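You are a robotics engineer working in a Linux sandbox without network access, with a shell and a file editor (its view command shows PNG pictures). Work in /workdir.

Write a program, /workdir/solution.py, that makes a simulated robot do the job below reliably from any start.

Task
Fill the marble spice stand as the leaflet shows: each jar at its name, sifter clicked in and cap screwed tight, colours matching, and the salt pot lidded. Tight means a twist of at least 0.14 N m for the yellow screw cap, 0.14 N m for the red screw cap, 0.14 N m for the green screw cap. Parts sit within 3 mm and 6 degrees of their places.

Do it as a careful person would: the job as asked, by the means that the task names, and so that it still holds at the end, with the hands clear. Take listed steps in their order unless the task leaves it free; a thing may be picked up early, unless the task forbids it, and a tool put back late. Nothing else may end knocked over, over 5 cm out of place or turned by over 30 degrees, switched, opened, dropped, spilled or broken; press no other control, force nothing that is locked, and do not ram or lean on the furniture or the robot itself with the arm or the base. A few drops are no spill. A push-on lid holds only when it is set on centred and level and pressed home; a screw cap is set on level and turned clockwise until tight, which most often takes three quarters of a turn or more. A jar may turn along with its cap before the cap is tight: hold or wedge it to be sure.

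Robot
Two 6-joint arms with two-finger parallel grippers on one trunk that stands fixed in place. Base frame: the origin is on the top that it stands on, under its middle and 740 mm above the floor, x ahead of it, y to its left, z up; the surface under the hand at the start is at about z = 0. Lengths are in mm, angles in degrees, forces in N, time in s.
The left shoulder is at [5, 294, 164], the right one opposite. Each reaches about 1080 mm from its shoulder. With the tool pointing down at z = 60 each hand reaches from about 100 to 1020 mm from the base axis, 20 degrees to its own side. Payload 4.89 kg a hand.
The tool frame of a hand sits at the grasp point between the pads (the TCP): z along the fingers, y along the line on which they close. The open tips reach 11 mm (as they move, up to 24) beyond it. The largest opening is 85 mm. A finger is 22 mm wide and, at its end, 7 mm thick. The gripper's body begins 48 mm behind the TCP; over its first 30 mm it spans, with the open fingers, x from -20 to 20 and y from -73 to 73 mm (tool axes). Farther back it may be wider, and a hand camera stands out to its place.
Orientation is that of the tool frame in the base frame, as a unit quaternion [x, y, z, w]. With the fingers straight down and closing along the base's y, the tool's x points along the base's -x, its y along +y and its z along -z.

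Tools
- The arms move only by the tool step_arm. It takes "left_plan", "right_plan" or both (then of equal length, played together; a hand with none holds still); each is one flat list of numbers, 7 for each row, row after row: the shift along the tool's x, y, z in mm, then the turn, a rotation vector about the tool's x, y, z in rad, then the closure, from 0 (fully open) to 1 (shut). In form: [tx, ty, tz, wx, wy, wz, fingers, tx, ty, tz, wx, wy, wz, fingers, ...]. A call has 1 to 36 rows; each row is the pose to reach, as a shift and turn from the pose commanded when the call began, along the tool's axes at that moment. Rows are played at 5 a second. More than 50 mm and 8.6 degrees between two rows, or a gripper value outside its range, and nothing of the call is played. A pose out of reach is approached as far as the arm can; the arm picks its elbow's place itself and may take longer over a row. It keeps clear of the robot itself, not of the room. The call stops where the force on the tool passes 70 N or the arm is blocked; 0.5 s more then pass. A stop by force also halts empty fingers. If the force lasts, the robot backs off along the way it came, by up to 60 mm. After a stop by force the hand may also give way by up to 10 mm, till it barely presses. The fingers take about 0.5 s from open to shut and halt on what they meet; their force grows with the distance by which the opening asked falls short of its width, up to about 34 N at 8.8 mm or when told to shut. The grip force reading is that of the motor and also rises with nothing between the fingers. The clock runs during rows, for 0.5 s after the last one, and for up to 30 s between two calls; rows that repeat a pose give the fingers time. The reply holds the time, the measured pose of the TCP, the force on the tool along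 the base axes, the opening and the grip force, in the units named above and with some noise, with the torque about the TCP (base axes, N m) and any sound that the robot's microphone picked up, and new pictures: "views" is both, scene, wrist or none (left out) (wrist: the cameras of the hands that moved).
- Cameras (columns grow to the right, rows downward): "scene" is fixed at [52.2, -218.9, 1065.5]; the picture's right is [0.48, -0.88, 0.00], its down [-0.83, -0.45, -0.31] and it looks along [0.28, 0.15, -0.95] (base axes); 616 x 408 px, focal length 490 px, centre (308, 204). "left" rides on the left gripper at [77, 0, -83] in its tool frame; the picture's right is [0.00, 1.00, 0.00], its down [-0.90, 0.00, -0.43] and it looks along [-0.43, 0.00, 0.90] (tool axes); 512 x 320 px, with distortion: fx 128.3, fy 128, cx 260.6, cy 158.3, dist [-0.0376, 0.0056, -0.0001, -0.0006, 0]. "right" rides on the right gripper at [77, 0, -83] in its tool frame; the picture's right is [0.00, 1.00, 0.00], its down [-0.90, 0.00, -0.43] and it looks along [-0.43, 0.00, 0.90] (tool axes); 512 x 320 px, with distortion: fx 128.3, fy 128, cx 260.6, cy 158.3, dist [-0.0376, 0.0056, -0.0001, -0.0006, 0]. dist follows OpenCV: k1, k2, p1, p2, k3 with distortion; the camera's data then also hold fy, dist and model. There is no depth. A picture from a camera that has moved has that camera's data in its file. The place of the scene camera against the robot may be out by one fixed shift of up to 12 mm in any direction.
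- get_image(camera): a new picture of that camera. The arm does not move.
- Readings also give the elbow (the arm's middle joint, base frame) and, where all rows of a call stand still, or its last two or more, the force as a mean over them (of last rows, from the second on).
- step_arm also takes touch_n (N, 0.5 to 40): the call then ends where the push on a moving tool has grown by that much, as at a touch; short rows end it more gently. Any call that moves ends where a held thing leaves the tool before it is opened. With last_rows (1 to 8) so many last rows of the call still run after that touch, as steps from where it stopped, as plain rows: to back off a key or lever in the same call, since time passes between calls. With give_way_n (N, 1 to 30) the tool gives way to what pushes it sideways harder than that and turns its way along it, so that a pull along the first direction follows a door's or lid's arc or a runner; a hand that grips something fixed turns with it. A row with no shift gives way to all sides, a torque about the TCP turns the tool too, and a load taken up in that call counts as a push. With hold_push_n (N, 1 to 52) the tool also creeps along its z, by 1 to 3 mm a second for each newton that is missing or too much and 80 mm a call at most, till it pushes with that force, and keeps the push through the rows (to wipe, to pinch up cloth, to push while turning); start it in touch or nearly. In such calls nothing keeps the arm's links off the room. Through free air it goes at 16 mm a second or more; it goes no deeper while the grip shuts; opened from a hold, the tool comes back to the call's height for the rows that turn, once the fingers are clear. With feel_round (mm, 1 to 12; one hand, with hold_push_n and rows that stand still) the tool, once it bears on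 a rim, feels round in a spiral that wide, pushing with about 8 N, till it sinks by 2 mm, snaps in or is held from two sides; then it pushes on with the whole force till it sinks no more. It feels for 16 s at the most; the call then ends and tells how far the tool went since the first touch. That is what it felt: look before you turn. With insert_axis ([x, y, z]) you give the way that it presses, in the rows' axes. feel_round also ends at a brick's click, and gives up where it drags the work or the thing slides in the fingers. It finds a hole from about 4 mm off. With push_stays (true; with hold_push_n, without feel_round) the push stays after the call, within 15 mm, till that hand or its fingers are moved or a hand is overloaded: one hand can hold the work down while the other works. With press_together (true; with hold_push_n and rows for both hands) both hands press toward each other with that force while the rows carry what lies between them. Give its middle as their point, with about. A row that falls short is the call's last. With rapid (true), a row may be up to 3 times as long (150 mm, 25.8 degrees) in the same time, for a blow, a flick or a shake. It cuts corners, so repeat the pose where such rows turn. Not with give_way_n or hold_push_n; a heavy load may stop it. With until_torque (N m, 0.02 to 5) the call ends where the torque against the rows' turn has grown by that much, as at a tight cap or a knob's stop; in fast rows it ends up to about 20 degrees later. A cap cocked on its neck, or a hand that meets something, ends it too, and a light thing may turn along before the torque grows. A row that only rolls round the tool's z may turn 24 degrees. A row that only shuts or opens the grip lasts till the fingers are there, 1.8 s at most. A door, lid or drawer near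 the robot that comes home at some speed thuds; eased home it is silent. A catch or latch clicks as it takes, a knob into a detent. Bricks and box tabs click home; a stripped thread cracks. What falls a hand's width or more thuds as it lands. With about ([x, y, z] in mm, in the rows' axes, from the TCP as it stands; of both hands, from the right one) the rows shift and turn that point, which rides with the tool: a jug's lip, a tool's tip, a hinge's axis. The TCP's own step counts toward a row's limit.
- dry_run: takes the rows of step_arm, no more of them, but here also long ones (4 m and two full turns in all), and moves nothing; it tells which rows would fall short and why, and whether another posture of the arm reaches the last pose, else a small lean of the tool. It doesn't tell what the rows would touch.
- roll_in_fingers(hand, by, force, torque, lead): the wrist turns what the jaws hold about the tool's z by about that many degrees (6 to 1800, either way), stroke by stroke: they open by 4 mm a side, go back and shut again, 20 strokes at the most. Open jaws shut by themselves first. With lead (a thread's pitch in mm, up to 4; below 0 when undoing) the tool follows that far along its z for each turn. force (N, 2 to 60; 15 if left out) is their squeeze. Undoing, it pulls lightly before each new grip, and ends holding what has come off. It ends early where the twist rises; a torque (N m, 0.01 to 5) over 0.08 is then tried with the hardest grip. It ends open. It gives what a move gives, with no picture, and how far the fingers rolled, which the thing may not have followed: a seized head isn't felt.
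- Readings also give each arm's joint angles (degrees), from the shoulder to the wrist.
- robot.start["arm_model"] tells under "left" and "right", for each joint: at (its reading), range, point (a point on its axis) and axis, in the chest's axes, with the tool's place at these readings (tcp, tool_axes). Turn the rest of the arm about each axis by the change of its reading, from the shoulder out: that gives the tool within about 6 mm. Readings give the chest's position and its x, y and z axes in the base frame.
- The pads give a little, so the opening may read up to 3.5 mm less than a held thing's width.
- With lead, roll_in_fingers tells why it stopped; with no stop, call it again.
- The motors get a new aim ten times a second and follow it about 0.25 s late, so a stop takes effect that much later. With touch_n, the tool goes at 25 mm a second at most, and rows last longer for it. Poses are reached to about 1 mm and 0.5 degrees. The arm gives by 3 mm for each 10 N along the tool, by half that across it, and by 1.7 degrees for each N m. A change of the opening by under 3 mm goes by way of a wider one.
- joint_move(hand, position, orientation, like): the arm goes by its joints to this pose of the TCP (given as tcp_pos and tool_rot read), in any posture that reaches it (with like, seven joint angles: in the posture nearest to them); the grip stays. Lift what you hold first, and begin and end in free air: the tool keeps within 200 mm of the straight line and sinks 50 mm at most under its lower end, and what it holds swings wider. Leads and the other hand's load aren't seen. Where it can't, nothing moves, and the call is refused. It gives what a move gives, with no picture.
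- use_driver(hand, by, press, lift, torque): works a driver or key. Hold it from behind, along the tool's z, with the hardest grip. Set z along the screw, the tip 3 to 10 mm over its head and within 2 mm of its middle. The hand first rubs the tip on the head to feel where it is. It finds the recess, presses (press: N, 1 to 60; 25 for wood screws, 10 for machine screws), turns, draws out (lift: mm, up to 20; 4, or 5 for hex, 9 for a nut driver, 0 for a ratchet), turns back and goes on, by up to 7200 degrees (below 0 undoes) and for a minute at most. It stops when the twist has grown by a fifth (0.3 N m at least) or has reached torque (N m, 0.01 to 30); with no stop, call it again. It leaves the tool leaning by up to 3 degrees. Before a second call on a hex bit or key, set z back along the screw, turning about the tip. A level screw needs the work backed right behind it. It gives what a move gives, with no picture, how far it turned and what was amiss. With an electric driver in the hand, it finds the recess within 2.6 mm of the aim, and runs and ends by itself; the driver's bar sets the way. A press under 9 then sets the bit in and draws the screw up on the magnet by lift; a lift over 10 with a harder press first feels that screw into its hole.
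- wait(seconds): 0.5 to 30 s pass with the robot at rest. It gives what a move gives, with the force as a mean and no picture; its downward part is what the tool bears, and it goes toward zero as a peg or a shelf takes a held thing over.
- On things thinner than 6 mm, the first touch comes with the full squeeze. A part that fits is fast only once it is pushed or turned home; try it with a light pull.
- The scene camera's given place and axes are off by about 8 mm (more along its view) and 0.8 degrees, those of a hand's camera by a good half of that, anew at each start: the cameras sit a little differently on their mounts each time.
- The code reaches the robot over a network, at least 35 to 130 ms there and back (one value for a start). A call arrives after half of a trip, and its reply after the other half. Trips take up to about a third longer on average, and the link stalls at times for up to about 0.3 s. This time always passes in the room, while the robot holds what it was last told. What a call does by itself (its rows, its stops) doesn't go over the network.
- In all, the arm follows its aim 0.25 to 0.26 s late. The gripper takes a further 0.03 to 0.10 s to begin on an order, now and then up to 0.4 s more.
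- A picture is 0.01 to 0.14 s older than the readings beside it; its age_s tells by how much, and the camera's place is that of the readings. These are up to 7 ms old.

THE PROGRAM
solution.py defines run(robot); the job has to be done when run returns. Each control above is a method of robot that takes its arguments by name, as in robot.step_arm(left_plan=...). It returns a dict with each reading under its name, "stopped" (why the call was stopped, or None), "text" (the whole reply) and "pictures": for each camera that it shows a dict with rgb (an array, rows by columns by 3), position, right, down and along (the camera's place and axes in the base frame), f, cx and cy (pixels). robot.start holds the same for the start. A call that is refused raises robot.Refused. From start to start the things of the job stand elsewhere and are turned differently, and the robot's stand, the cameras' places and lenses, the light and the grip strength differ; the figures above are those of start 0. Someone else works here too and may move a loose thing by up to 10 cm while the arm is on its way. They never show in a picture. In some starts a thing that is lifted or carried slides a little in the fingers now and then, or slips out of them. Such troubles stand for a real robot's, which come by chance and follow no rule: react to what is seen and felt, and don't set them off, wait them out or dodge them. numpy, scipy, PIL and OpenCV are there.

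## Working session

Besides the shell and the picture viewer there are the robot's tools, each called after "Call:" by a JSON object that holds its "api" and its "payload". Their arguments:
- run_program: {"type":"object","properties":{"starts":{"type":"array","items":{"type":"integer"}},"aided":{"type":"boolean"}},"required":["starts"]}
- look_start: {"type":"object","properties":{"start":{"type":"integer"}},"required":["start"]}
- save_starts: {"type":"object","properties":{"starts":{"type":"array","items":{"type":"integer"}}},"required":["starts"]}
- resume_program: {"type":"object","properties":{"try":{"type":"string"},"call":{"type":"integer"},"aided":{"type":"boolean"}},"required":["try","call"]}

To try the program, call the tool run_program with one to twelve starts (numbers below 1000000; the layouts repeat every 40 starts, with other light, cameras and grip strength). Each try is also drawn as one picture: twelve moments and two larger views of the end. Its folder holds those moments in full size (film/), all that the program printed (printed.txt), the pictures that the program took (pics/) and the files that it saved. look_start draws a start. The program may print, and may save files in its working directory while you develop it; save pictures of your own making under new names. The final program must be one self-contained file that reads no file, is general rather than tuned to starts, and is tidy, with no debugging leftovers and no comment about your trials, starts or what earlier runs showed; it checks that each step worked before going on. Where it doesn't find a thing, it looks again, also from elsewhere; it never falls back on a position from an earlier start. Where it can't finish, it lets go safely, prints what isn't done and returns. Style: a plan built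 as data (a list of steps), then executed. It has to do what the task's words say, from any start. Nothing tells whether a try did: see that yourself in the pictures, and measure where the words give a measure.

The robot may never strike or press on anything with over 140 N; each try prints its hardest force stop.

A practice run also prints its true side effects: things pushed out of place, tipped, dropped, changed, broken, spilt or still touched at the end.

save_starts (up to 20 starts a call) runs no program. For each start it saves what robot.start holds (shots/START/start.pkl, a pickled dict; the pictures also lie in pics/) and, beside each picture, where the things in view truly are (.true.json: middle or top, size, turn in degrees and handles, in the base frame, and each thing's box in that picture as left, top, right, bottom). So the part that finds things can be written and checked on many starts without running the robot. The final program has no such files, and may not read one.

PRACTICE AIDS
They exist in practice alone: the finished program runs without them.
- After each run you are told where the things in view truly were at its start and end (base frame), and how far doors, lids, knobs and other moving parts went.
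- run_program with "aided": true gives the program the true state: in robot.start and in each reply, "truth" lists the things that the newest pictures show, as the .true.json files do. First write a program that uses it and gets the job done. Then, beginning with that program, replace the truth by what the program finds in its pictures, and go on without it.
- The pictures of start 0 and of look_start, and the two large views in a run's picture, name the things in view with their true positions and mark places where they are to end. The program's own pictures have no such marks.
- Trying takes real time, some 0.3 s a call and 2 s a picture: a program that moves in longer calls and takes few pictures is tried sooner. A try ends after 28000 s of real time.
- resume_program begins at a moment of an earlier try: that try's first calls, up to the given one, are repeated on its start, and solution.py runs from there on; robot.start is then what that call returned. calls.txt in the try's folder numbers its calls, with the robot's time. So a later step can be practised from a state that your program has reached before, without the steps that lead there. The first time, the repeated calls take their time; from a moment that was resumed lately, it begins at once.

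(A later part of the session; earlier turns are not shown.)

View /workdir/v/c.png

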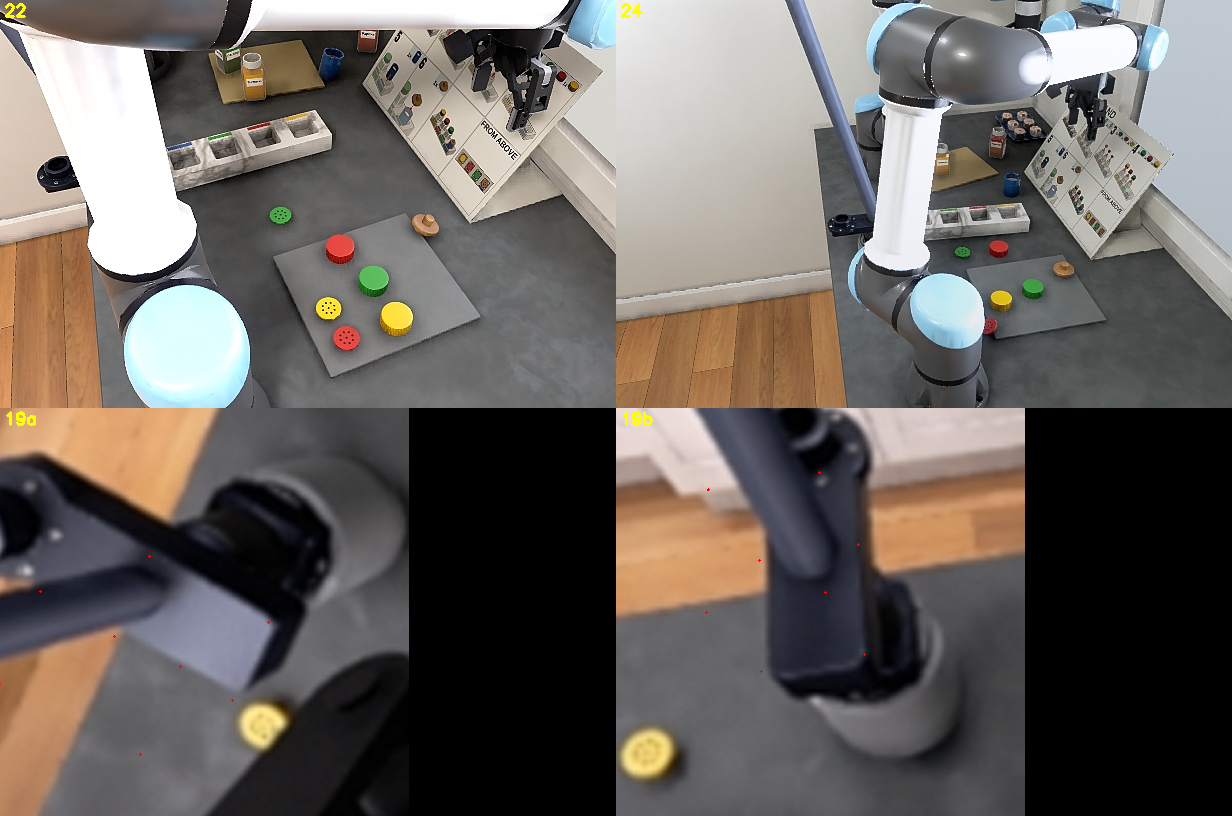

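```bash
cd /workdir && wc -l src/*.py dev/*.py
```

```text
    91 src/00_head.py
   187 src/10_things.py
   121 src/20_arm.py
   242 src/30_hand.py
   151 src/40_view.py
   204 src/50_search.py
   180 src/55_edges.py
   229 src/60_find.py
   247 src/70_grasp.py
   120 src/80_skills.py
    45 src/90_plan.py
    42 dev/cal.py
    52 dev/d1.py
    11 dev/d2.py
    31 dev/d3.py
    30 dev/data.py
    92 dev/dry.py
    24 dev/e1.py
    19 dev/e2.py
    33 dev/e3.py
    33 dev/e4.py
    36 dev/e5.py
    29 dev/e6.py
     6 dev/ed.py
    32 dev/fake.py
    48 dev/feas.py
    37 dev/guard.py
    18 dev/kin0.py
     4 dev/load.py
    20 dev/t1.py
    13 dev/vis0.py
    67 dev/xbase.py
  2494 total
```

```bash
cd /workdir && cat src/00_head.py src/10_things.py src/20_arm.py
```

```text
"""Fill the marble spice stand: jars, sifters, screw caps, salt pot and lid.

Lengths are in mm and angles in degrees.  A pose is a 4 x 4 matrix.  The file holds, in this
order: geometry, the things of the job, the arms, the cameras, the skills and the plan.
"""
import copy
import itertools
from collections import namedtuple
from functools import cached_property, partial

import cv2
import numpy as np
from scipy.ndimage import gaussian_filter1d
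from scipy.spatial.transform import Rotation

# ---------------------------------------------------------------------------------- geometry

X, Y, Z = np.eye(3)


class Trouble(Exception):
    """A step did not work out as expected."""


def unit(v):
    return v / np.maximum(np.linalg.norm(v, axis=-1, keepdims=True), 1e-9)


def turn(axis, degrees):
    return Rotation.from_rotvec(unit(np.asarray(axis, float)) * np.radians(degrees)).as_matrix()


def make_pose(position=(0, 0, 0), axes=None):
    pose = np.eye(4)
    pose[:3, 3] = position
    if axes is not None:
        pose[:3, :3] = axes
    return pose


def small_pose(v):
    """The pose for a shift v[:3] and a rotation vector v[3:] in degrees."""
    return make_pose(v[:3], cv2.Rodrigues(np.radians(np.asarray(v[3:6], float)))[0])


def shifted(pose, shift):
    return make_pose(pose[:3, 3] + shift, pose[:3, :3])


def inverse(pose):
    return make_pose(-pose[:3, :3].T @ pose[:3, 3], pose[:3, :3].T)


def apply(pose, points):
    return np.asarray(points, float) @ pose[:3, :3].T + pose[:3, 3]


def difference(a, b):
    """Shift and rotation vector (degrees) from pose a to pose b, along the axes of a."""
    step = inverse(a) @ b
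    return np.r_[step[:3, 3], np.degrees(Rotation.from_matrix(step[:3, :3]).as_rotvec())]


def heading(v):
    return np.degrees(np.arctan2(v[1], v[0]))


def wrapped(degrees, period=360):
    return (degrees + period / 2) % period - period / 2


def tilt_of(pose):
    return np.degrees(np.arccos(np.clip(pose[2, 2], -1, 1)))


def level(pose):
    """The same pose with its z axis swung upright the shortest way."""
    swing = turn(np.cross(pose[:3, 2], Z) + 1e-9 * X, tilt_of(pose))
    return make_pose(pose[:3, 3], swing @ pose[:3, :3])


def pointing_down(yaw, pitch=0.0):
    """Tool axes with the camera behind the heading yaw and the fingers pitched toward it."""
    return turn(Z, yaw) @ turn(Y, -pitch) @ np.diag([-1.0, 1.0, -1.0])


def ring(count, offset=0.0):
    angles = (np.arange(count) + offset) * 2 * np.pi / count
    return np.c_[np.cos(angles), np.sin(angles), np.zeros(count)]


# ------------------------------------------------------------------------ the things of the job

# A thing's frame has its origin in the middle of its foot and z along its axis.  A piece is an
# upright cylinder or square prism.  A grip has a width, a height on the axis, a distance from the
# finger tips and the step by which it can be turned; the first is the one to fit the thing with.
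# The seat is the height of the foot above the counter once the thing is fitted.
Piece = namedtuple('Piece', 'square radius bottom top')
Grip = namedtuple('Grip', 'width height depth step')
Kind = namedtuple('Kind', 'name pieces grips seat')
Solid = namedtuple('Solid', 'pose half round')

JAR = Kind('jar', [Piece(True, 22, 0, 72), Piece(False, 18, 72, 88)],
           [Grip(44, 55, 14, 90), Grip(36, 82, 6, 15)], 14)
POT = Kind('pot', [Piece(False, 22, 0, 55)], [Grip(44, 43, 12, 15)], 14)
CAP = Kind('cap', [Piece(False, 22, 0, 20)], [Grip(44, 12, 8, 15)], 90)
SIFTER = Kind('sifter', [Piece(False, 14, 0, 7), Piece(False, 18, 7, 10)],
              [Grip(36, 8.5, 3.7, 15)], 95)
LID = Kind('lid', [Piece(False, 16.5, 0, 8), Piece(False, 23, 8, 14), Piece(False, 9, 14, 28)],
           [Grip(18, 23.5, 7, 15)], 61)

NECK_BORE, POT_BORE = 15.5, 18.5
LABEL_HEIGHT, LABEL_HALF = 45.8, (16.3, 9.3)

STAND_HALF = np.array([155.0, 40.0, 20.0])
STAND_TOP = 40.0
POCKETS = {'yellow': -112.5, 'red': -37.5, 'green': 37.5, 'blue': 112.5}
STRIP_Y, STRIP_HALF = -33.0, (21.9, 3.8)
BOARD_TOP = 8.0
BOARD_HALVES = {'left': np.array([110.0, 95.0, 0.0]), 'right': np.array([120.0, 110.0, 0.0])}
DISH_HALF = np.array([65.0, 102.0, 16.0])
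LEAFLET_WIDTH, LEAFLET_LENGTH, LEAFLET_LEAN = 420.0, 297.0, 27.0


def box(low, high, frame=np.eye(4)):
    low, high = np.array(low, float), np.array(high, float)
    return Solid(frame @ make_pose((low + high) / 2), (high - low) / 2, False)


def rod(a, b, radius):
    a, b = np.array(a, float), np.array(b, float)
    along = unit(b - a)
    across = unit(np.cross(Y, along))
    axes = np.c_[across, np.cross(along, across), along]
    half = np.array([radius, radius, np.linalg.norm(b - a) / 2])
    return Solid(make_pose((a + b) / 2, axes), half, True)


class Solids:
    """Boxes and cylinders that stand in the way of the robot or of its view."""

    def __init__(self, solids):
        self.middles = np.array([s.pose[:3, 3] for s in solids])
        self.axes = np.array([s.pose[:3, :3] for s in solids])
        self.halves = np.array([s.half for s in solids])
        self.round = np.array([s.round for s in solids])

    def gaps(self, balls):
        """How far each of the balls (rows of x, y, z, radius) stays from the nearest solid."""
        local = (balls[None, :, :3] - self.middles[:, None]) @ self.axes
        out = np.abs(local) - self.halves[:, None]
        radial = np.hypot(local[self.round, :, 0], local[self.round, :, 1])
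        out[self.round, :, 0] = radial - self.halves[self.round, :1]
        out[self.round, :, 1] = -1e3
        distance = np.linalg.norm(np.maximum(out, 0), axis=2) + np.minimum(out.max(axis=2), 0)
        return distance.min(axis=0) - balls[:, 3]

    def hide(self, eye, points):
        """Whether the line of sight from eye to each of the points runs through a solid."""
        start = (eye - self.middles[:, None]) @ self.axes
        step = (points - eye) @ self.axes + 1e-9
        ends = (np.array([-1, 1])[:, None, None, None] * self.halves[:, None] - start) / step
        enter, leave = ends.min(axis=0).max(axis=2), ends.max(axis=0).min(axis=2)
        nearest = -(start * step)[..., :2].sum(axis=2) / (step[..., :2] ** 2).sum(axis=2)
        nearest = np.minimum(np.maximum(nearest, np.maximum(enter, 0)), np.minimum(leave, 1))
        radial = np.linalg.norm((start + nearest[..., None] * step)[..., :2], axis=2)
        inside = ~self.round[:, None] | (radial < self.halves[:, :1])
        return ((np.maximum(enter, 0) < np.minimum(leave, 1)) & inside).any(axis=0)


class Part:
    """A loose part; pose is None as long as it is not found, and tried lists earlier grasps."""

    def __init__(self, name, kind, colour):
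        self.name, self.kind, self.colour = name, kind, colour
        self.paint = 'ochre' if kind is JAR and colour == 'yellow' else colour
        self.pocket = 'blue' if kind is LID else colour
        self.pose, self.flat, self.fitted = None, False, False
        self.tried = []

    @property
    def height(self):
        return self.kind.pieces[-1].top

    @property
    def middle(self):
        return apply(self.pose, Z * self.height / 2)

    def solids(self, pose):
        return [Solid(pose @ make_pose(Z * (p.bottom + p.top) / 2),
                      np.array([p.radius, p.radius, (p.top - p.bottom) / 2]), not p.square)
                for p in self.kind.pieces]

    def corners(self):
        """Points along the edges of the part, in its own frame."""
        points = []
        for piece in self.kind.pieces:
            outline = ring(16)
            if piece.square:
                outline /= np.abs(outline).max(axis=1, keepdims=True)
            points += [outline * piece.radius + Z * z for z in (piece.bottom, piece.top)]
        return np.vstack(points)

    def balls(self):
        corners = self.corners()[::2]
        return np.c_[corners, np.zeros(len(corners))]

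    def lowest(self, pose):
        return apply(pose, self.corners())[:, 2].min()


class Room:
    """What is known of the counter and of all that stands on it."""

    def __init__(self):
        self.stand = None
        self.leaflet = None
        self.dish = None
        self.boards = {}
        self.left_wall = 580.0
        parts = [Part(f'{spice} jar', JAR, colour) for spice, colour in
                 (('turmeric', 'yellow'), ('paprika', 'red'), ('parsley', 'green'))]
        parts += [Part(f'{colour} {kind.name}', kind, colour)
                  for kind in (SIFTER, CAP) for colour in ('yellow', 'red', 'green')]
        parts += [Part('salt pot', POT, 'blue'), Part('salt pot lid', LID, 'brown')]
        self.parts = {part.name: part for part in parts}
        self.play = {colour: np.eye(4) for colour in POCKETS}

    def seat(self, part):
        """The pose of the part when fitted, given how its jar or pot sits in the pocket."""
        place = make_pose((POCKETS[part.pocket], 0, part.kind.seat))
        return self.stand @ place @ self.play[part.pocket]

    def stack(self, part):
        """The parts that are fitted in the same pocket, from the bottom up."""
        return [p for p in self.parts.values() if p.fitted and p.pocket == part.pocket]

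    def place_stand(self, pose):
        self.stand = pose
        for part in self.parts.values():
            if part.fitted:
                part.pose = self.seat(part)

    def beside_boards(self, points):
        """How far points lie outside the boards, seen from above; below zero on a board."""
        slabs = [Solid(pose, BOARD_HALVES[side] + Z * 1e3, False)
                 for side, pose in self.boards.items()]
        return Solids(slabs).gaps(np.c_[points, np.zeros(len(points))])

    def ground(self, points, margin=0.0):
        return np.where(self.beside_boards(points) < margin, BOARD_TOP, 0.0)

    def furniture(self):
        solids = [box((-400, self.left_wall, -50), (900, 1200, 1500)),
                  box((685, -1200, -50), (1200, 1200, 1500)),
                  rod((0, 0, 0), (0, 0, 120), 55),
                  box((-130, -27, 110), (72, 27, 145)),
                  rod((0, 0, 130), (-200, 0, 800), 22)]
        if self.leaflet is not None:
            half = LEAFLET_WIDTH / 2
            face = self.leaflet @ make_pose(axes=turn(Y, LEAFLET_LEAN))
            solids += [box((0, -half, 0), (30, half, LEAFLET_LENGTH), face),
                       box((0, -half, 0), (193, half, 6), self.leaflet),
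                       box((90, -half, 0), (193, half, 170), self.leaflet)]
        if self.dish is not None:
            solids.append(box(-DISH_HALF * [1, 1, 0], DISH_HALF * [1, 1, 2], self.dish))
        return solids

    def obstacles(self, without=()):
        solids = self.furniture()
        if self.stand is not None and 'stand' not in without:
            solids.append(Solid(self.stand @ make_pose(Z * STAND_HALF[2]), STAND_HALF, False))
        for part in self.parts.values():
            if part.pose is not None and part not in without:
                solids += part.solids(part.pose)
        return Solids(solids)


# -------------------------------------------------------------------------------- the arm model

MIRROR = {'left': np.array([1.0, -1.0, 1.0]), 'right': np.ones(3)}
SHOULDER = np.array([60.0, -420.0, 164.0])
UPPER_ARM, FOREARM, WRIST_OFFSET, WRIST_LINK, TOOL_LENGTH = 425.0, 392.0, 134.0, 100.0, 242.0
JOINT_LOW = np.array([-166, -92, 8, -60, 20, -168])
JOINT_HIGH = np.array([166, 108, 162.5, 265, 160, 168])
OPEN = 85.0
BASES = {side: np.array([(*(SHOULDER * mirror)[:2], z, 65 if z < 60 else 51)
                         for z in (0, 24, 48, 78, 108, 138, 168, 198)])
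         for side, mirror in MIRROR.items()}
# The robot keeps these balls, which stand for the open hand, a margin away from its own body.
GUARDED = np.array([(x, side * y, 10.6, 0) for x in (-11, 11) for y in (42.5, 49.5)
                    for side in (1, -1)]
                   + [(0, 57, -47, 21), (0, -57, -47, 21), (0, 0, -95, 47), (0, 0, -135, 42),
                      (82, 0, -105, 18)])
SELF_MARGIN, ARM_MARGIN = 40.0, 36.0


def joints_for(side, pose):
    """Joint angles that put the tool at pose with the elbow up, or None if there are none."""
    mirror = MIRROR[side]
    x, z = pose[:3, 0] * mirror, pose[:3, 2] * mirror
    wrist = pose[:3, 3] * mirror - TOOL_LENGTH * z - SHOULDER
    radius = np.hypot(wrist[0], wrist[1])
    if radius <= WRIST_OFFSET:
        return None
    pan = np.arctan2(wrist[1], wrist[0]) - np.arcsin(WRIST_OFFSET / radius)
    ahead, aside = np.array([[np.cos(pan), np.sin(pan), 0], [-np.sin(pan), np.cos(pan), 0]])
    link = unit(np.cross(z, aside))
    end = wrist - WRIST_LINK * link
    out, up = end @ ahead, end[2]
    cosine = (out ** 2 + up ** 2 - UPPER_ARM ** 2 - FOREARM ** 2) / (2 * UPPER_ARM * FOREARM)
    if abs(cosine) > 1:
        return None
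    elbow = np.arccos(cosine)
    lift = np.arctan2(out, up) - np.arctan2(FOREARM * np.sin(elbow), UPPER_ARM + FOREARM * cosine)
    joints = np.degrees([pan, lift, elbow, lift + elbow + np.arctan2(link[2], link @ ahead),
                         np.arccos(z @ aside), np.arctan2(np.cross(x, link) @ z, -link @ x)])
    return joints if np.all((joints > JOINT_LOW) & (joints < JOINT_HIGH)) else None


def tip_reach(width):
    """How far the finger tips reach beyond the tool's centre at this opening."""
    return 57.15 * np.sqrt(1 - (width / 114.3 - 0.1) ** 2) - 32.8


def finger_balls(width):
    tip = tip_reach(width)
    return np.array([(x, side * (width / 2 + radius), tip - back, radius)
                     for side in (1, -1) for x in (-7.5, 0, 7.5)
                     for back, radius in ((3.5, 3.5), (12, 4), (22, 5), (33, 6))])


def palm_balls(width):
    balls = [(0, 0, -68, 20), (0, 0, -100, 44), (0, 0, -135, 42), (-42, 0, -105, 15),
             (58, 0, -108, 10), (82, 0, -96, 20)]
    for side in (1, -1):
        balls += [(0, side * (width / 2 + 13), tip_reach(width) - 48, 14),
                  (0, side * 24, -68, 20), (0, side * (45 + width / 10), -60, 20)]
    return np.array(balls, float)


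def place_balls(pose, balls):
    return np.c_[apply(pose, balls[:, :3]), balls[:, 3]]


def ball_gap(a, b):
    distance = np.linalg.norm(a[:, None, :3] - b[None, :, :3], axis=2)
    return (distance - a[:, None, 3] - b[None, :, 3]).min()


class Posture:
    """An arm at given joint angles, as balls in the base frame."""

    def __init__(self, side, joints, width):
        pan, lift, elbow, bend, swing, roll = np.radians(joints)
        self.joints, mirror = joints, MIRROR[side]
        self.other_base = BASES[side] * [1, -1, 1, 1]
        ahead, aside = np.array([[np.cos(pan), np.sin(pan), 0], [-np.sin(pan), np.cos(pan), 0]])
        knee = SHOULDER + UPPER_ARM * (np.sin(lift) * ahead + np.cos(lift) * Z)
        end = knee + FOREARM * (np.sin(lift + elbow) * ahead + np.cos(lift + elbow) * Z)
        link = np.cos(bend - lift - elbow) * ahead + np.sin(bend - lift - elbow) * Z
        wrist = end + WRIST_LINK * link + WRIST_OFFSET * aside
        z = np.cos(swing) * aside + np.sin(swing) * np.cross(aside, link)
        x = -np.cos(roll) * link + np.sin(roll) * np.cross(link, z)

        def chain(a, b, radius, count):
            share = np.linspace(0, 1, count)[:, None]
            return np.c_[(a + share * (b - a)) * mirror, np.full(count, radius)]

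        self.tool = make_pose((wrist + TOOL_LENGTH * z) * mirror,
                              np.c_[x * mirror, np.cross(z * mirror, x * mirror), z * mirror])
        self.upper_arm = chain(SHOULDER + 138 * aside, knee + 138 * aside, 52, 18)
        self.post = np.vstack([BASES[side], self.upper_arm])
        self.housing = chain(SHOULDER + 60 * aside, SHOULDER + 150 * aside, 60, 4)
        self.forearm = np.vstack([chain(knee + 27 * aside, knee + 147 * aside, 56, 4),
                                  chain(knee + 7 * aside, end + 7 * aside, 39, 12)])
        self.wrist = np.vstack([chain(end - 13 * aside, end + 127 * aside, 40, 5),
                                chain(wrist - 110 * link, wrist + 10 * link, 40, 5),
                                chain(wrist - 20 * z, wrist + 70 * z, 40, 4)])
        self.palm = place_balls(self.tool, palm_balls(width))
        self.fingers = place_balls(self.tool, finger_balls(width))
        self.front = np.vstack([self.wrist, place_balls(self.tool, GUARDED)])
        self.links = np.vstack([self.upper_arm, self.housing, self.forearm, self.front])

    def self_gap(self):
        """Room left before the hand comes nearer to the robot's body than it is allowed to."""
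        return min(ball_gap(self.front, self.post) - SELF_MARGIN,
                   ball_gap(self.front, self.housing) - 10,
                   ball_gap(self.links, self.other_base) - SELF_MARGIN - 2)

    def gap_to(self, other):
        return ball_gap(self.links, other.links) - ARM_MARGIN

    def room_gap(self, obstacles):
        arm = np.vstack([self.forearm, self.wrist, self.palm])
        return min(obstacles.gaps(arm).min() - 8, obstacles.gaps(self.fingers).min(),
                   (arm[:, 2] - arm[:, 3]).min() - BOARD_TOP - 6)
```

```bash
cd /workdir && cat src/30_hand.py src/70_grasp.py
```

```text
# ------------------------------------------------------------------------------ moving the hands

ROW_SHIFT, ROW_TURN, CALL_ROWS, CALL_TURN = 42.0, 7.5, 34, 160.0
CRUISE = 122.0          # fingers and loads travel at this height, above all loose things
TRAVEL_GAP = 12.0


def rows_needed(a, b, shift=ROW_SHIFT):
    step = difference(a, b)
    return max(np.linalg.norm(step[:3]) / shift, np.linalg.norm(step[3:]) / ROW_TURN)


def straight(a, b, shift=ROW_SHIFT):
    """Poses on the straight way from a to b, one for each row."""
    count, step = int(rows_needed(a, b, shift)) + 1, difference(a, b)
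    return [a @ small_pose(step * i / count) for i in range(1, count + 1)]


def backed(pose, distance):
    return pose @ make_pose(-Z * distance)


def thinned(poses):
    """Those poses after the first that are needed as rows."""
    kept = poses[:1]
    for pose, following in zip(poses[1:], poses[2:]):
        if rows_needed(kept[-1], following) > 1:
            kept.append(pose)
    return kept[1:] + poses[-1:]


class Rig:
    """The robot, its latest readings and the room as it knows it."""

    def __init__(self, robot):
        self.robot, self.reading = robot, dict(robot.start)
        self.room = Room()
        self.left, self.right = Hand(self, 'left'), Hand(self, 'right')
        self.left.other, self.right.other = self.right, self.left
        self.hands = [self.left, self.right]

    def call(self, control, **arguments):
        try:
            reply = getattr(self.robot, control)(**arguments)
        except self.robot.Refused as refusal:
            raise Trouble(f'{control} was refused: {refusal}') from refusal
        self.reading.update(reply)
        for hand in self.hands:
            hand.width = min(hand.read('grip_width'), OPEN)
        return reply


class Hand:
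    """One arm with its gripper and camera; load is the part held and hold its pose in the tool."""

    def __init__(self, rig, side):
        self.rig, self.room, self.side, self.other = rig, rig.room, side, None
        self.width = self.opening = OPEN
        self.load, self.hold, self.grip = None, None, None
        self.mount = np.zeros(6)

    def read(self, name):
        return self.rig.reading[f'{self.side}_{name}']

    @property
    def pose(self):
        axes = Rotation.from_quat(self.read('tool_rot')).as_matrix()
        return make_pose(self.read('tcp_pos'), axes)

    @property
    def posture(self):
        return Posture(self.side, np.delete(self.read('joint angles'), 2), self.width)

    def bearing_of(self, point):
        return heading(point - SHOULDER * MIRROR[self.side])

    def supposing(self, width, load=None, hold=None):
        """A copy of the hand with another opening and load, to plan with."""
        hand = copy.copy(self)
        hand.width, hand.load, hand.hold = width, load, hold
        return hand

    def posture_at(self, pose):
        joints = joints_for(self.side, pose)
        return None if joints is None else Posture(self.side, joints, self.width)

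    def postures_to(self, start, goal):
        """Postures along a straight way, or None if a part of it is out of reach."""
        postures = [self.posture_at(pose) for pose in straight(start, goal, 20)]
        return None if None in postures else postures

    def underside(self, pose):
        """Height of the lowest point of fingers and load with the tool at pose."""
        low = (place_balls(pose, finger_balls(self.width)) @ [0, 0, 1, -1]).min()
        return min(low, self.load.lowest(pose @ self.hold)) if self.load else low

    def clear(self, postures, obstacles, gap, spare=0.0):
        """Whether arm and load keep gap to the obstacles, and spare to the robot, throughout."""
        for posture in postures:
            if posture is None or posture.self_gap() < spare or posture.room_gap(obstacles) < gap:
                return False
            if self.load:
                balls = place_balls(posture.tool @ self.hold, self.load.balls())
                if min(obstacles.gaps(balls).min(), ball_gap(balls, posture.post)) < gap:
                    return False
        return True

    def can_pass(self, poses, obstacles, gap=2.0):
        """Whether the straight ways from each of the poses to the next are clear."""
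        ways = (self.postures_to(a, b) for a, b in zip(poses, poses[1:]))
        return (self.clear([self.posture_at(poses[-1]), self.posture_at(poses[0])], obstacles, gap)
                and all(way and self.clear(way, obstacles, gap) for way in ways))

    def raised(self, pose, height=CRUISE):
        return shifted(pose, Z * max(height - self.underside(pose), 0))

    def swing(self, a, b):
        """Postures from a to b with all joints turning evenly."""
        count = int(np.abs(b.joints - a.joints) @ [1, 1, 1, 0.5, 0.5, 0.3] / 1.5) + 1
        return [Posture(self.side, a.joints + (b.joints - a.joints) * i / count, self.width)
                for i in range(1, count + 1)]

    def perches(self):
        """Postures high over the counter, to rest in or to pass through."""
        mirror = MIRROR[self.side]
        for height, radius, bearing in itertools.product(
                (300, 420), (380, 520), (0, 25, -25, 50, -50, 75, -75, 100, -100)):
            place = (SHOULDER * [1, 1, 0] + radius * turn(Z, bearing) @ X + height * Z) * mirror
            posture = self.posture_at(make_pose(place, pointing_down(bearing * mirror[1])))
            if posture and abs(place[1]) < 780:
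                yield posture

    def route(self, goal, avoid=None):
        """Postures that lead up, across and down to goal, or None if no way is clear."""
        obstacles, here, end = self.room.obstacles([self.load]), self.posture, self.posture_at(goal)

        def free(postures, gap, spare):
            return (postures is not None and self.clear(postures[1::2], obstacles, gap, spare)
                    and not (avoid and any(p.gap_to(avoid) < 0 for p in postures[3::3])))

        if end is None or not self.clear([end], obstacles, 2):
            return None
        ways = [(height, None) for height in (CRUISE, 180, 280)]
        ways += [(height, perch) for height in (CRUISE, 220) for perch in self.perches()]
        for height, perch in ways:
            top = self.raised(goal, height)
            up = self.postures_to(self.pose, self.raised(self.pose, height))
            down, over = self.postures_to(top, goal), self.posture_at(top)
            if over is None or not free(down, 2, 0):
                continue
            up = up if free(up, -2, -3) else [here]
            stops = [up[-1], perch, over] if perch else [up[-1], over]
            across = [p for a, b in zip(stops, stops[1:]) for p in self.swing(a, b)]
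            gap = min(TRAVEL_GAP, up[-1].room_gap(obstacles) - 2, over.room_gap(obstacles) - 2)
            spare = min(TRAVEL_GAP, up[-1].self_gap() - 1, over.self_gap() - 1)
            if free(across, gap, spare):
                return [here] + up + across + down
        return None

    def refuges(self, postures):
        """Postures that leave room for the other arm in all of these; None stands for staying."""
        def gap(mine):
            return min(p.gap_to(mine) for p in postures[::3] + postures[-1:])

        here, obstacles = self.posture, self.room.obstacles([self.load])
        if gap(here) > 0:
            return [None]
        costs = {perch: np.abs(perch.joints - here.joints)[:3].sum() - 8 * min(gap(perch), 40)
                 for perch in self.perches() if gap(perch) > 0 and self.clear([perch], obstacles, 12)}
        return sorted(costs, key=costs.get)

    def give_way(self, postures):
        """Move off if the other arm, in any of these postures, would come too near."""
        for perch in self.refuges(postures):
            if perch is None:
                return
            way = self.route(perch.tool, self.other.posture)
            if way:
                self.play(thinned([p.tool for p in way]))
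                return
        raise Trouble(f'the {self.side} arm cannot get out of the way')

    def play(self, poses, **options):
        """Run the tool through poses.  Gives the last reply; only a touch may end it early."""
        while True:
            here = self.pose
            rows = [difference(here, pose) for pose in poses[:CALL_ROWS]]
            rows = list(itertools.takewhile(lambda r: np.linalg.norm(r[3:]) < CALL_TURN, rows))
            plan = [float(number) for row in rows + rows[-1:]
                    for number in (*row[:3], *np.radians(row[3:]), 1 - self.opening / OPEN)]
            reply = self.rig.call('step_arm', **{f'{self.side}_plan': plan}, **options)
            if self.load and self.width < self.grip.width - 6:
                raise Trouble(f'the {self.load.name} has left the fingers')
            if options and (reply['stopped'] or len(rows) == len(poses)):
                return reply
            if reply['stopped'] or rows_needed(self.pose, poses[len(rows) - 1]) > 0.25:
                raise Trouble(f'the {self.side} arm was held up: {reply["stopped"]}')
            poses = poses[len(rows):]
            if not poses:
                return reply

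    def travel(self, goal, onward=()):
        """Go to goal by a clear way, with room made for the poses that are to follow it."""
        way = self.route(goal)
        if way is None:
            raise Trouble(f'there is no clear way for the {self.side} hand')
        self.other.give_way(way + [p for p in map(self.posture_at, onward) if p] * 3)
        self.play(thinned([p.tool for p in way]))

    def slide(self, goal, shift=ROW_SHIFT, **options):
        """Go straight to goal."""
        self.other.give_way(self.postures_to(self.pose, goal) or [self.posture])
        return self.play(straight(self.pose, goal, shift), **options)

    def settle(self, goal):
        """Go straight to goal and correct what is left of the way."""
        for _ in range(4):
            self.slide(goal)
            step = difference(self.pose, goal)
            if np.linalg.norm(step[:2]) < 0.7 and np.linalg.norm(step[3:]) < 0.5:
                return

    def feel(self, goal, force=5.0, shift=ROW_SHIFT):
        """Go slowly toward goal; tells whether something was touched on the way."""
        return bool(self.slide(goal, shift, touch_n=force)['stopped'])

    def lower(self, goal):
        if self.feel(goal):
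            raise Trouble(f'the {self.side} hand has touched something on its way down')

    def withdraw(self, back=0.0):
        """Go back along the fingers and then up to cruising height."""
        poses = [self.pose, backed(self.pose, back)]
        poses.append(self.raised(poses[-1]))
        self.other.give_way([p for p in map(self.posture_at, poses) if p] or [self.posture])
        self.play(straight(*poses[:2], 15) + straight(*poses[1:]))

    def set_fingers(self, opening):
        self.opening = float(np.clip(opening, 0, OPEN))
        self.play([self.pose] * 2)


# --------------------------------------------------------------------- picking up and setting down

# A grasp is a hand, a grip, the opening to come with, the tool's pose and the part's pose in it.
Grasp = namedtuple('Grasp', 'hand grip opening pose hold')

LEANS = [0] + [side * lean for lean in (15, 30, 40, 50, 60, 70) for side in (1, -1)]
CROSSWISE = [side * lean for lean in (75, 90, 105, 120, 135) for side in (1, -1)]


def holding(grip, lean):
    """The pose in the tool of a part gripped with the fingers leaning so far from its axis.

    In a shallow grip, leaning fingers bear near their lower corner.  None if too little bears.
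    """
    angle, aside = np.radians(abs(lean)), 4.0 * np.sign(lean) * (grip.depth < 10)
    drop = grip.depth + 2.6 - (11 - abs(aside)) * np.sin(angle)
    depth = min(grip.depth, drop / max(abs(np.cos(angle)), 0.01))
    axes = pointing_down(0, lean)
    place = Z * grip.height - axes @ (aside, 0, tip_reach(grip.width) - depth)
    return inverse(make_pose(place, axes)) if depth > 1.8 else None


def standoff(part, hold):
    """How far the fingers must go back to be well clear of a part held thus."""
    return tip_reach(0) - apply(hold, part.corners())[:, 2].min() + 12


def spun(pose, yaw):
    return pose @ make_pose(axes=turn(Z, yaw))


def yaw_of(pose):
    return heading(np.cross(pose[:3, 1], Z))


def awkwardness(hand, pose, obstacles):
    """A cost for bending the wrist and for coming near to things; infinite if out of reach."""
    posture = hand.posture_at(pose)
    if not hand.clear([posture], obstacles, 2):
        return np.inf
    yaw = wrapped(yaw_of(pose) - hand.bearing_of(pose[:3, 3]))
    return (abs(yaw) / 90 + ((180 - tilt_of(pose)) / 45) ** 2
            + max(16 - posture.room_gap(obstacles), 0) / 5 + max(12 - posture.self_gap(), 0) / 5)


def above_ground(room, pose, widths):
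    """Whether the corners of the finger tips stay off counter and boards at these openings."""
    corners = apply(pose, [(x, side * (width / 2 + out), tip_reach(width)) for width in widths
                           for x in (-11, 11) for side in (-1, 1) for out in (0, 7.5)])
    return np.all(corners[:, 2] > room.ground(corners, 3) + 0.8)


def way_in(hand, pose, back):
    return [hand.raised(backed(pose, back)), backed(pose, back), pose]


def grasps(rig, part, grips, leans):
    """The possible grasps with these grips and leans, the best first."""
    room, options = rig.room, []
    obstacles = room.obstacles([part])
    for (rank, hand), grip, lean, slack in itertools.product(
            enumerate(hands_by_nearness(rig, part.middle)), grips, leans, (24, 12)):
        hold, opening = holding(grip, lean), grip.width + slack
        for yaw in range(0, 360, grip.step) if hold is not None else ():
            pose = spun(part.pose, yaw) @ inverse(hold)
            if abs(pose[2, 1]) < 0.4 and above_ground(room, pose, (grip.width, opening)):
                repeats = sum(np.exp(-rows_needed(pose, old) / 4) for old in part.tried)
                cost = (awkwardness(hand.supposing(opening), pose, obstacles) + 2 * rank
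                        + 2 * grips.index(grip) + (lean / 45) ** 2 + 6 * abs(pose[2, 1])
                        + (24 - slack) / 6 + 3 * repeats)
                options += [(cost, Grasp(hand, grip, opening, pose, hold))] * int(cost < np.inf)
    for _, grasp in sorted(options, key=lambda option: option[0]):
        hand = grasp.hand.supposing(grasp.opening)
        laden = hand.supposing(grasp.grip.width, part, grasp.hold)
        way = way_in(hand, grasp.pose, standoff(part, grasp.hold))
        if (hand.can_pass(way, obstacles)
                and laden.can_pass([way[1], laden.raised(way[1])], obstacles, -2)
                and hand.other.refuges([hand.posture_at(pose) for pose in way] * 3)):
            yield grasp


def seat_pose(hand, part, grip, hold):
    """The best pose for the tool to bring the part, held thus, to its seat; None if none works."""
    room = hand.room
    obstacles = room.obstacles([part, *room.stack(part)])
    laden, bare = hand.supposing(grip.width, part, hold), hand.supposing(grip.width + 12)
    poses = [spun(room.seat(part), yaw) @ inverse(hold) for yaw in range(0, 360, grip.step)]
    costs = np.array([awkwardness(bare, pose, obstacles) for pose in poses])
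    if part.kind is CAP:
        costs = np.max([np.roll(costs, steps) for steps in range(-6, 7)], axis=0) + costs / 10
    for cost, pose in sorted(zip(costs, poses), key=lambda option: option[0]):
        if cost < np.inf and bare.can_pass([laden.raised(pose), pose], obstacles):
            return pose
    return None


def free_spots(room, part):
    """Level places with room around them and in easy reach, the nearest to the part first."""
    points = grid(range(220, 541, 20), range(-480, 481, 20), 0).reshape(-1, 3)
    points[:, 2] = room.ground(points)
    gaps = room.obstacles([part]).gaps(np.c_[points + 12 * Z, np.zeros(len(points))])
    distances = np.linalg.norm((points - part.middle)[:, :2], axis=1)
    from_base = np.hypot(points[:, 0] - SHOULDER[0], np.abs(points[:, 1]) + SHOULDER[1])
    good = ((gaps > 55) & (np.abs(room.beside_boards(points)) > 34) & (from_base > 265)
            & (distances > 40))
    chosen = []
    for point in points[good][np.argsort((distances - 4 * np.minimum(gaps, 100))[good])]:
        if all(np.linalg.norm(point - other) > 50 for other in chosen):
            chosen.append(point)
    return chosen[:12]


def rest_pose(hand, part, grip, hold, tilt=0):
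    """A pose for the tool that puts the part, held thus, on a free spot; None if none works.

    With a tilt of 90 the part is laid down, so that it is easy to raise from there.
    """
    room = hand.room
    obstacles, back = room.obstacles([part]), standoff(part, hold)
    laden, bare = hand.supposing(grip.width, part, hold), hand.supposing(grip.width + 16)
    for spot in free_spots(room, part):
        options = []
        for yaw, spin in itertools.product(range(0, 360, 30), (0, 180) if tilt else [0]):
            axes = turn(Z, yaw) @ turn(Y, tilt) @ turn(Z, spin)
            rest = make_pose(spot - axes[:, 2] * part.height / 2, axes)
            rest = shifted(rest, Z * (spot[2] - part.lowest(rest)))
            cost = awkwardness(bare, rest @ inverse(hold), obstacles)
            if tilt:
                raising = spun(rest, spin) @ inverse(holding(grip, -45))
                cost += min(awkwardness(h.supposing(grip.width + 24), raising, obstacles)
                            for h in hand.rig.hands)
            options.append((cost, rest @ inverse(hold)))
        for cost, pose in sorted(options, key=lambda option: option[0]):
            if (cost < np.inf and above_ground(room, pose, [grip.width])
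                    and bare.can_pass(way_in(bare, pose, back), obstacles, 6)
                    and laden.can_pass([laden.raised(pose), pose], obstacles, 6)):
                return pose
    return None


def pick(part, grasp):
    hand, room, back = grasp.hand, grasp.hand.room, standoff(part, grasp.hold)
    part.tried.append(grasp.pose)
    hand.set_fingers(grasp.opening)
    top, before, pose = way_in(hand, grasp.pose, back)
    hand.travel(top, [before, pose])
    hand.lower(before)
    expected = grasp.pose @ grasp.hold
    seen, agreed = track_part(View(hand), room, part, expected)
    if agreed < 0.4 or np.linalg.norm(difference(expected, seen)[:3]) > 5:
        raise Trouble(f'the {part.name} is not where it was')
    part.pose = seen if part.flat else expected
    pose = part.pose @ inverse(grasp.hold)
    hand.settle(backed(pose, back))
    hand.lower(pose)
    hand.settle(pose)
    hand.set_fingers(0)
    if abs(hand.width - grasp.grip.width) > 3:
        raise Trouble(f'the fingers have not closed on the {part.name} as they should')
    hand.load, hand.grip, hand.hold = part, grasp.grip, inverse(hand.pose) @ part.pose
    hand.hold[1, 3] -= apply(hand.hold, Z * grasp.grip.height)[1]
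    hand.withdraw(back)


def check_hold(hand, view):
    """Follow the load if it has slid in the fingers."""
    part, view = hand.load, view.of_load()
    shape, pivot = partial(part_edges, part), make_pose(Z * hand.grip.height)

    def match(pose):
        return Match(np.mean(support([view], shape, pose, None) or [0]), part, pose, False)

    def fit(change):
        start = view.tool @ hand.hold @ pivot @ small_pose(change) @ inverse(pivot)
        return match(fit_edges([view], shape, start, (0, 2, 4), None, (4, 3, 2, 1.5, 1.5)))

    kept, best = match(view.tool @ hand.hold), fit(np.zeros(6))
    if best.score < 0.7:
        best = best_of([best] + [fit((x, 0, z, 0, tilt, 0)) for x in (-4, 0, 4)
                                 for z in (0, -5, -10) for tilt in (-12, 0, 12)])
    if best.score > kept.score + 0.2:
        hand.hold = inverse(view.tool) @ best.pose


def release(hand, slack=12):
    hand.load.pose, hand.load = hand.pose @ hand.hold, None
    hand.set_fingers(hand.grip.width + slack)


def set_down(hand):
    """Put the load on a free, level spot, upright if it can be done, and let go of it."""
    part = hand.load
    check_hold(hand, View(hand))
    poses = (rest_pose(hand, part, hand.grip, hand.hold, tilt) for tilt in (0, 90))
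    pose = next((pose for pose in poses if pose is not None), None)
    if pose is None:
        raise Trouble(f'there is no place to set the {part.name} down')
    hand.travel(hand.raised(pose), [pose])
    hand.lower(shifted(pose, Z * 14))
    hand.feel(shifted(pose, Z * -10), 3, shift=2)
    release(hand, 16)
    hand.withdraw(standoff(part, hand.hold))


def first_grasp(choices, part, destination):
    """The first of the grasps for which the destination function finds a pose for the tool."""
    failed = set()
    for grasp in choices:
        key = grasp.hand, grasp.hold.tobytes()
        if key not in failed and destination(grasp.hand, part, grasp.grip, grasp.hold) is not None:
            return grasp
        failed.add(key)
    return None


def direct_grasp(rig, part):
    return part.flat and first_grasp(grasps(rig, part, part.kind.grips[:1], [0]), part, seat_pose)


def staging_grasp(rig, part):
    """A grasp to stand the part on a free spot with, or else to lay it down there."""
    if tilt_of(part.pose) < 45:
        return first_grasp(grasps(rig, part, part.kind.grips, LEANS), part, rest_pose)
    grips = part.kind.grips[:1]
    return (first_grasp(grasps(rig, part, grips, LEANS), part, rest_pose)
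            or first_grasp(grasps(rig, part, grips, CROSSWISE), part, partial(rest_pose, tilt=90)))


def fetch(rig, part):
    """Get the part squarely into a hand that can reach its seat, and give that hand.

    A part that leans, lies or is hard to get at is first stood on a free spot.
    """
    for _ in range(4):
        find(rig, part)
        grasp = direct_grasp(rig, part)
        if grasp:
            pick(part, grasp)
            return grasp.hand
        grasp = staging_grasp(rig, part)
        if grasp is None:
            raise Trouble(f'the {part.name} is out of reach')
        pick(part, grasp)
        set_down(grasp.hand)
    raise Trouble(f'the {part.name} will not stand level')
```

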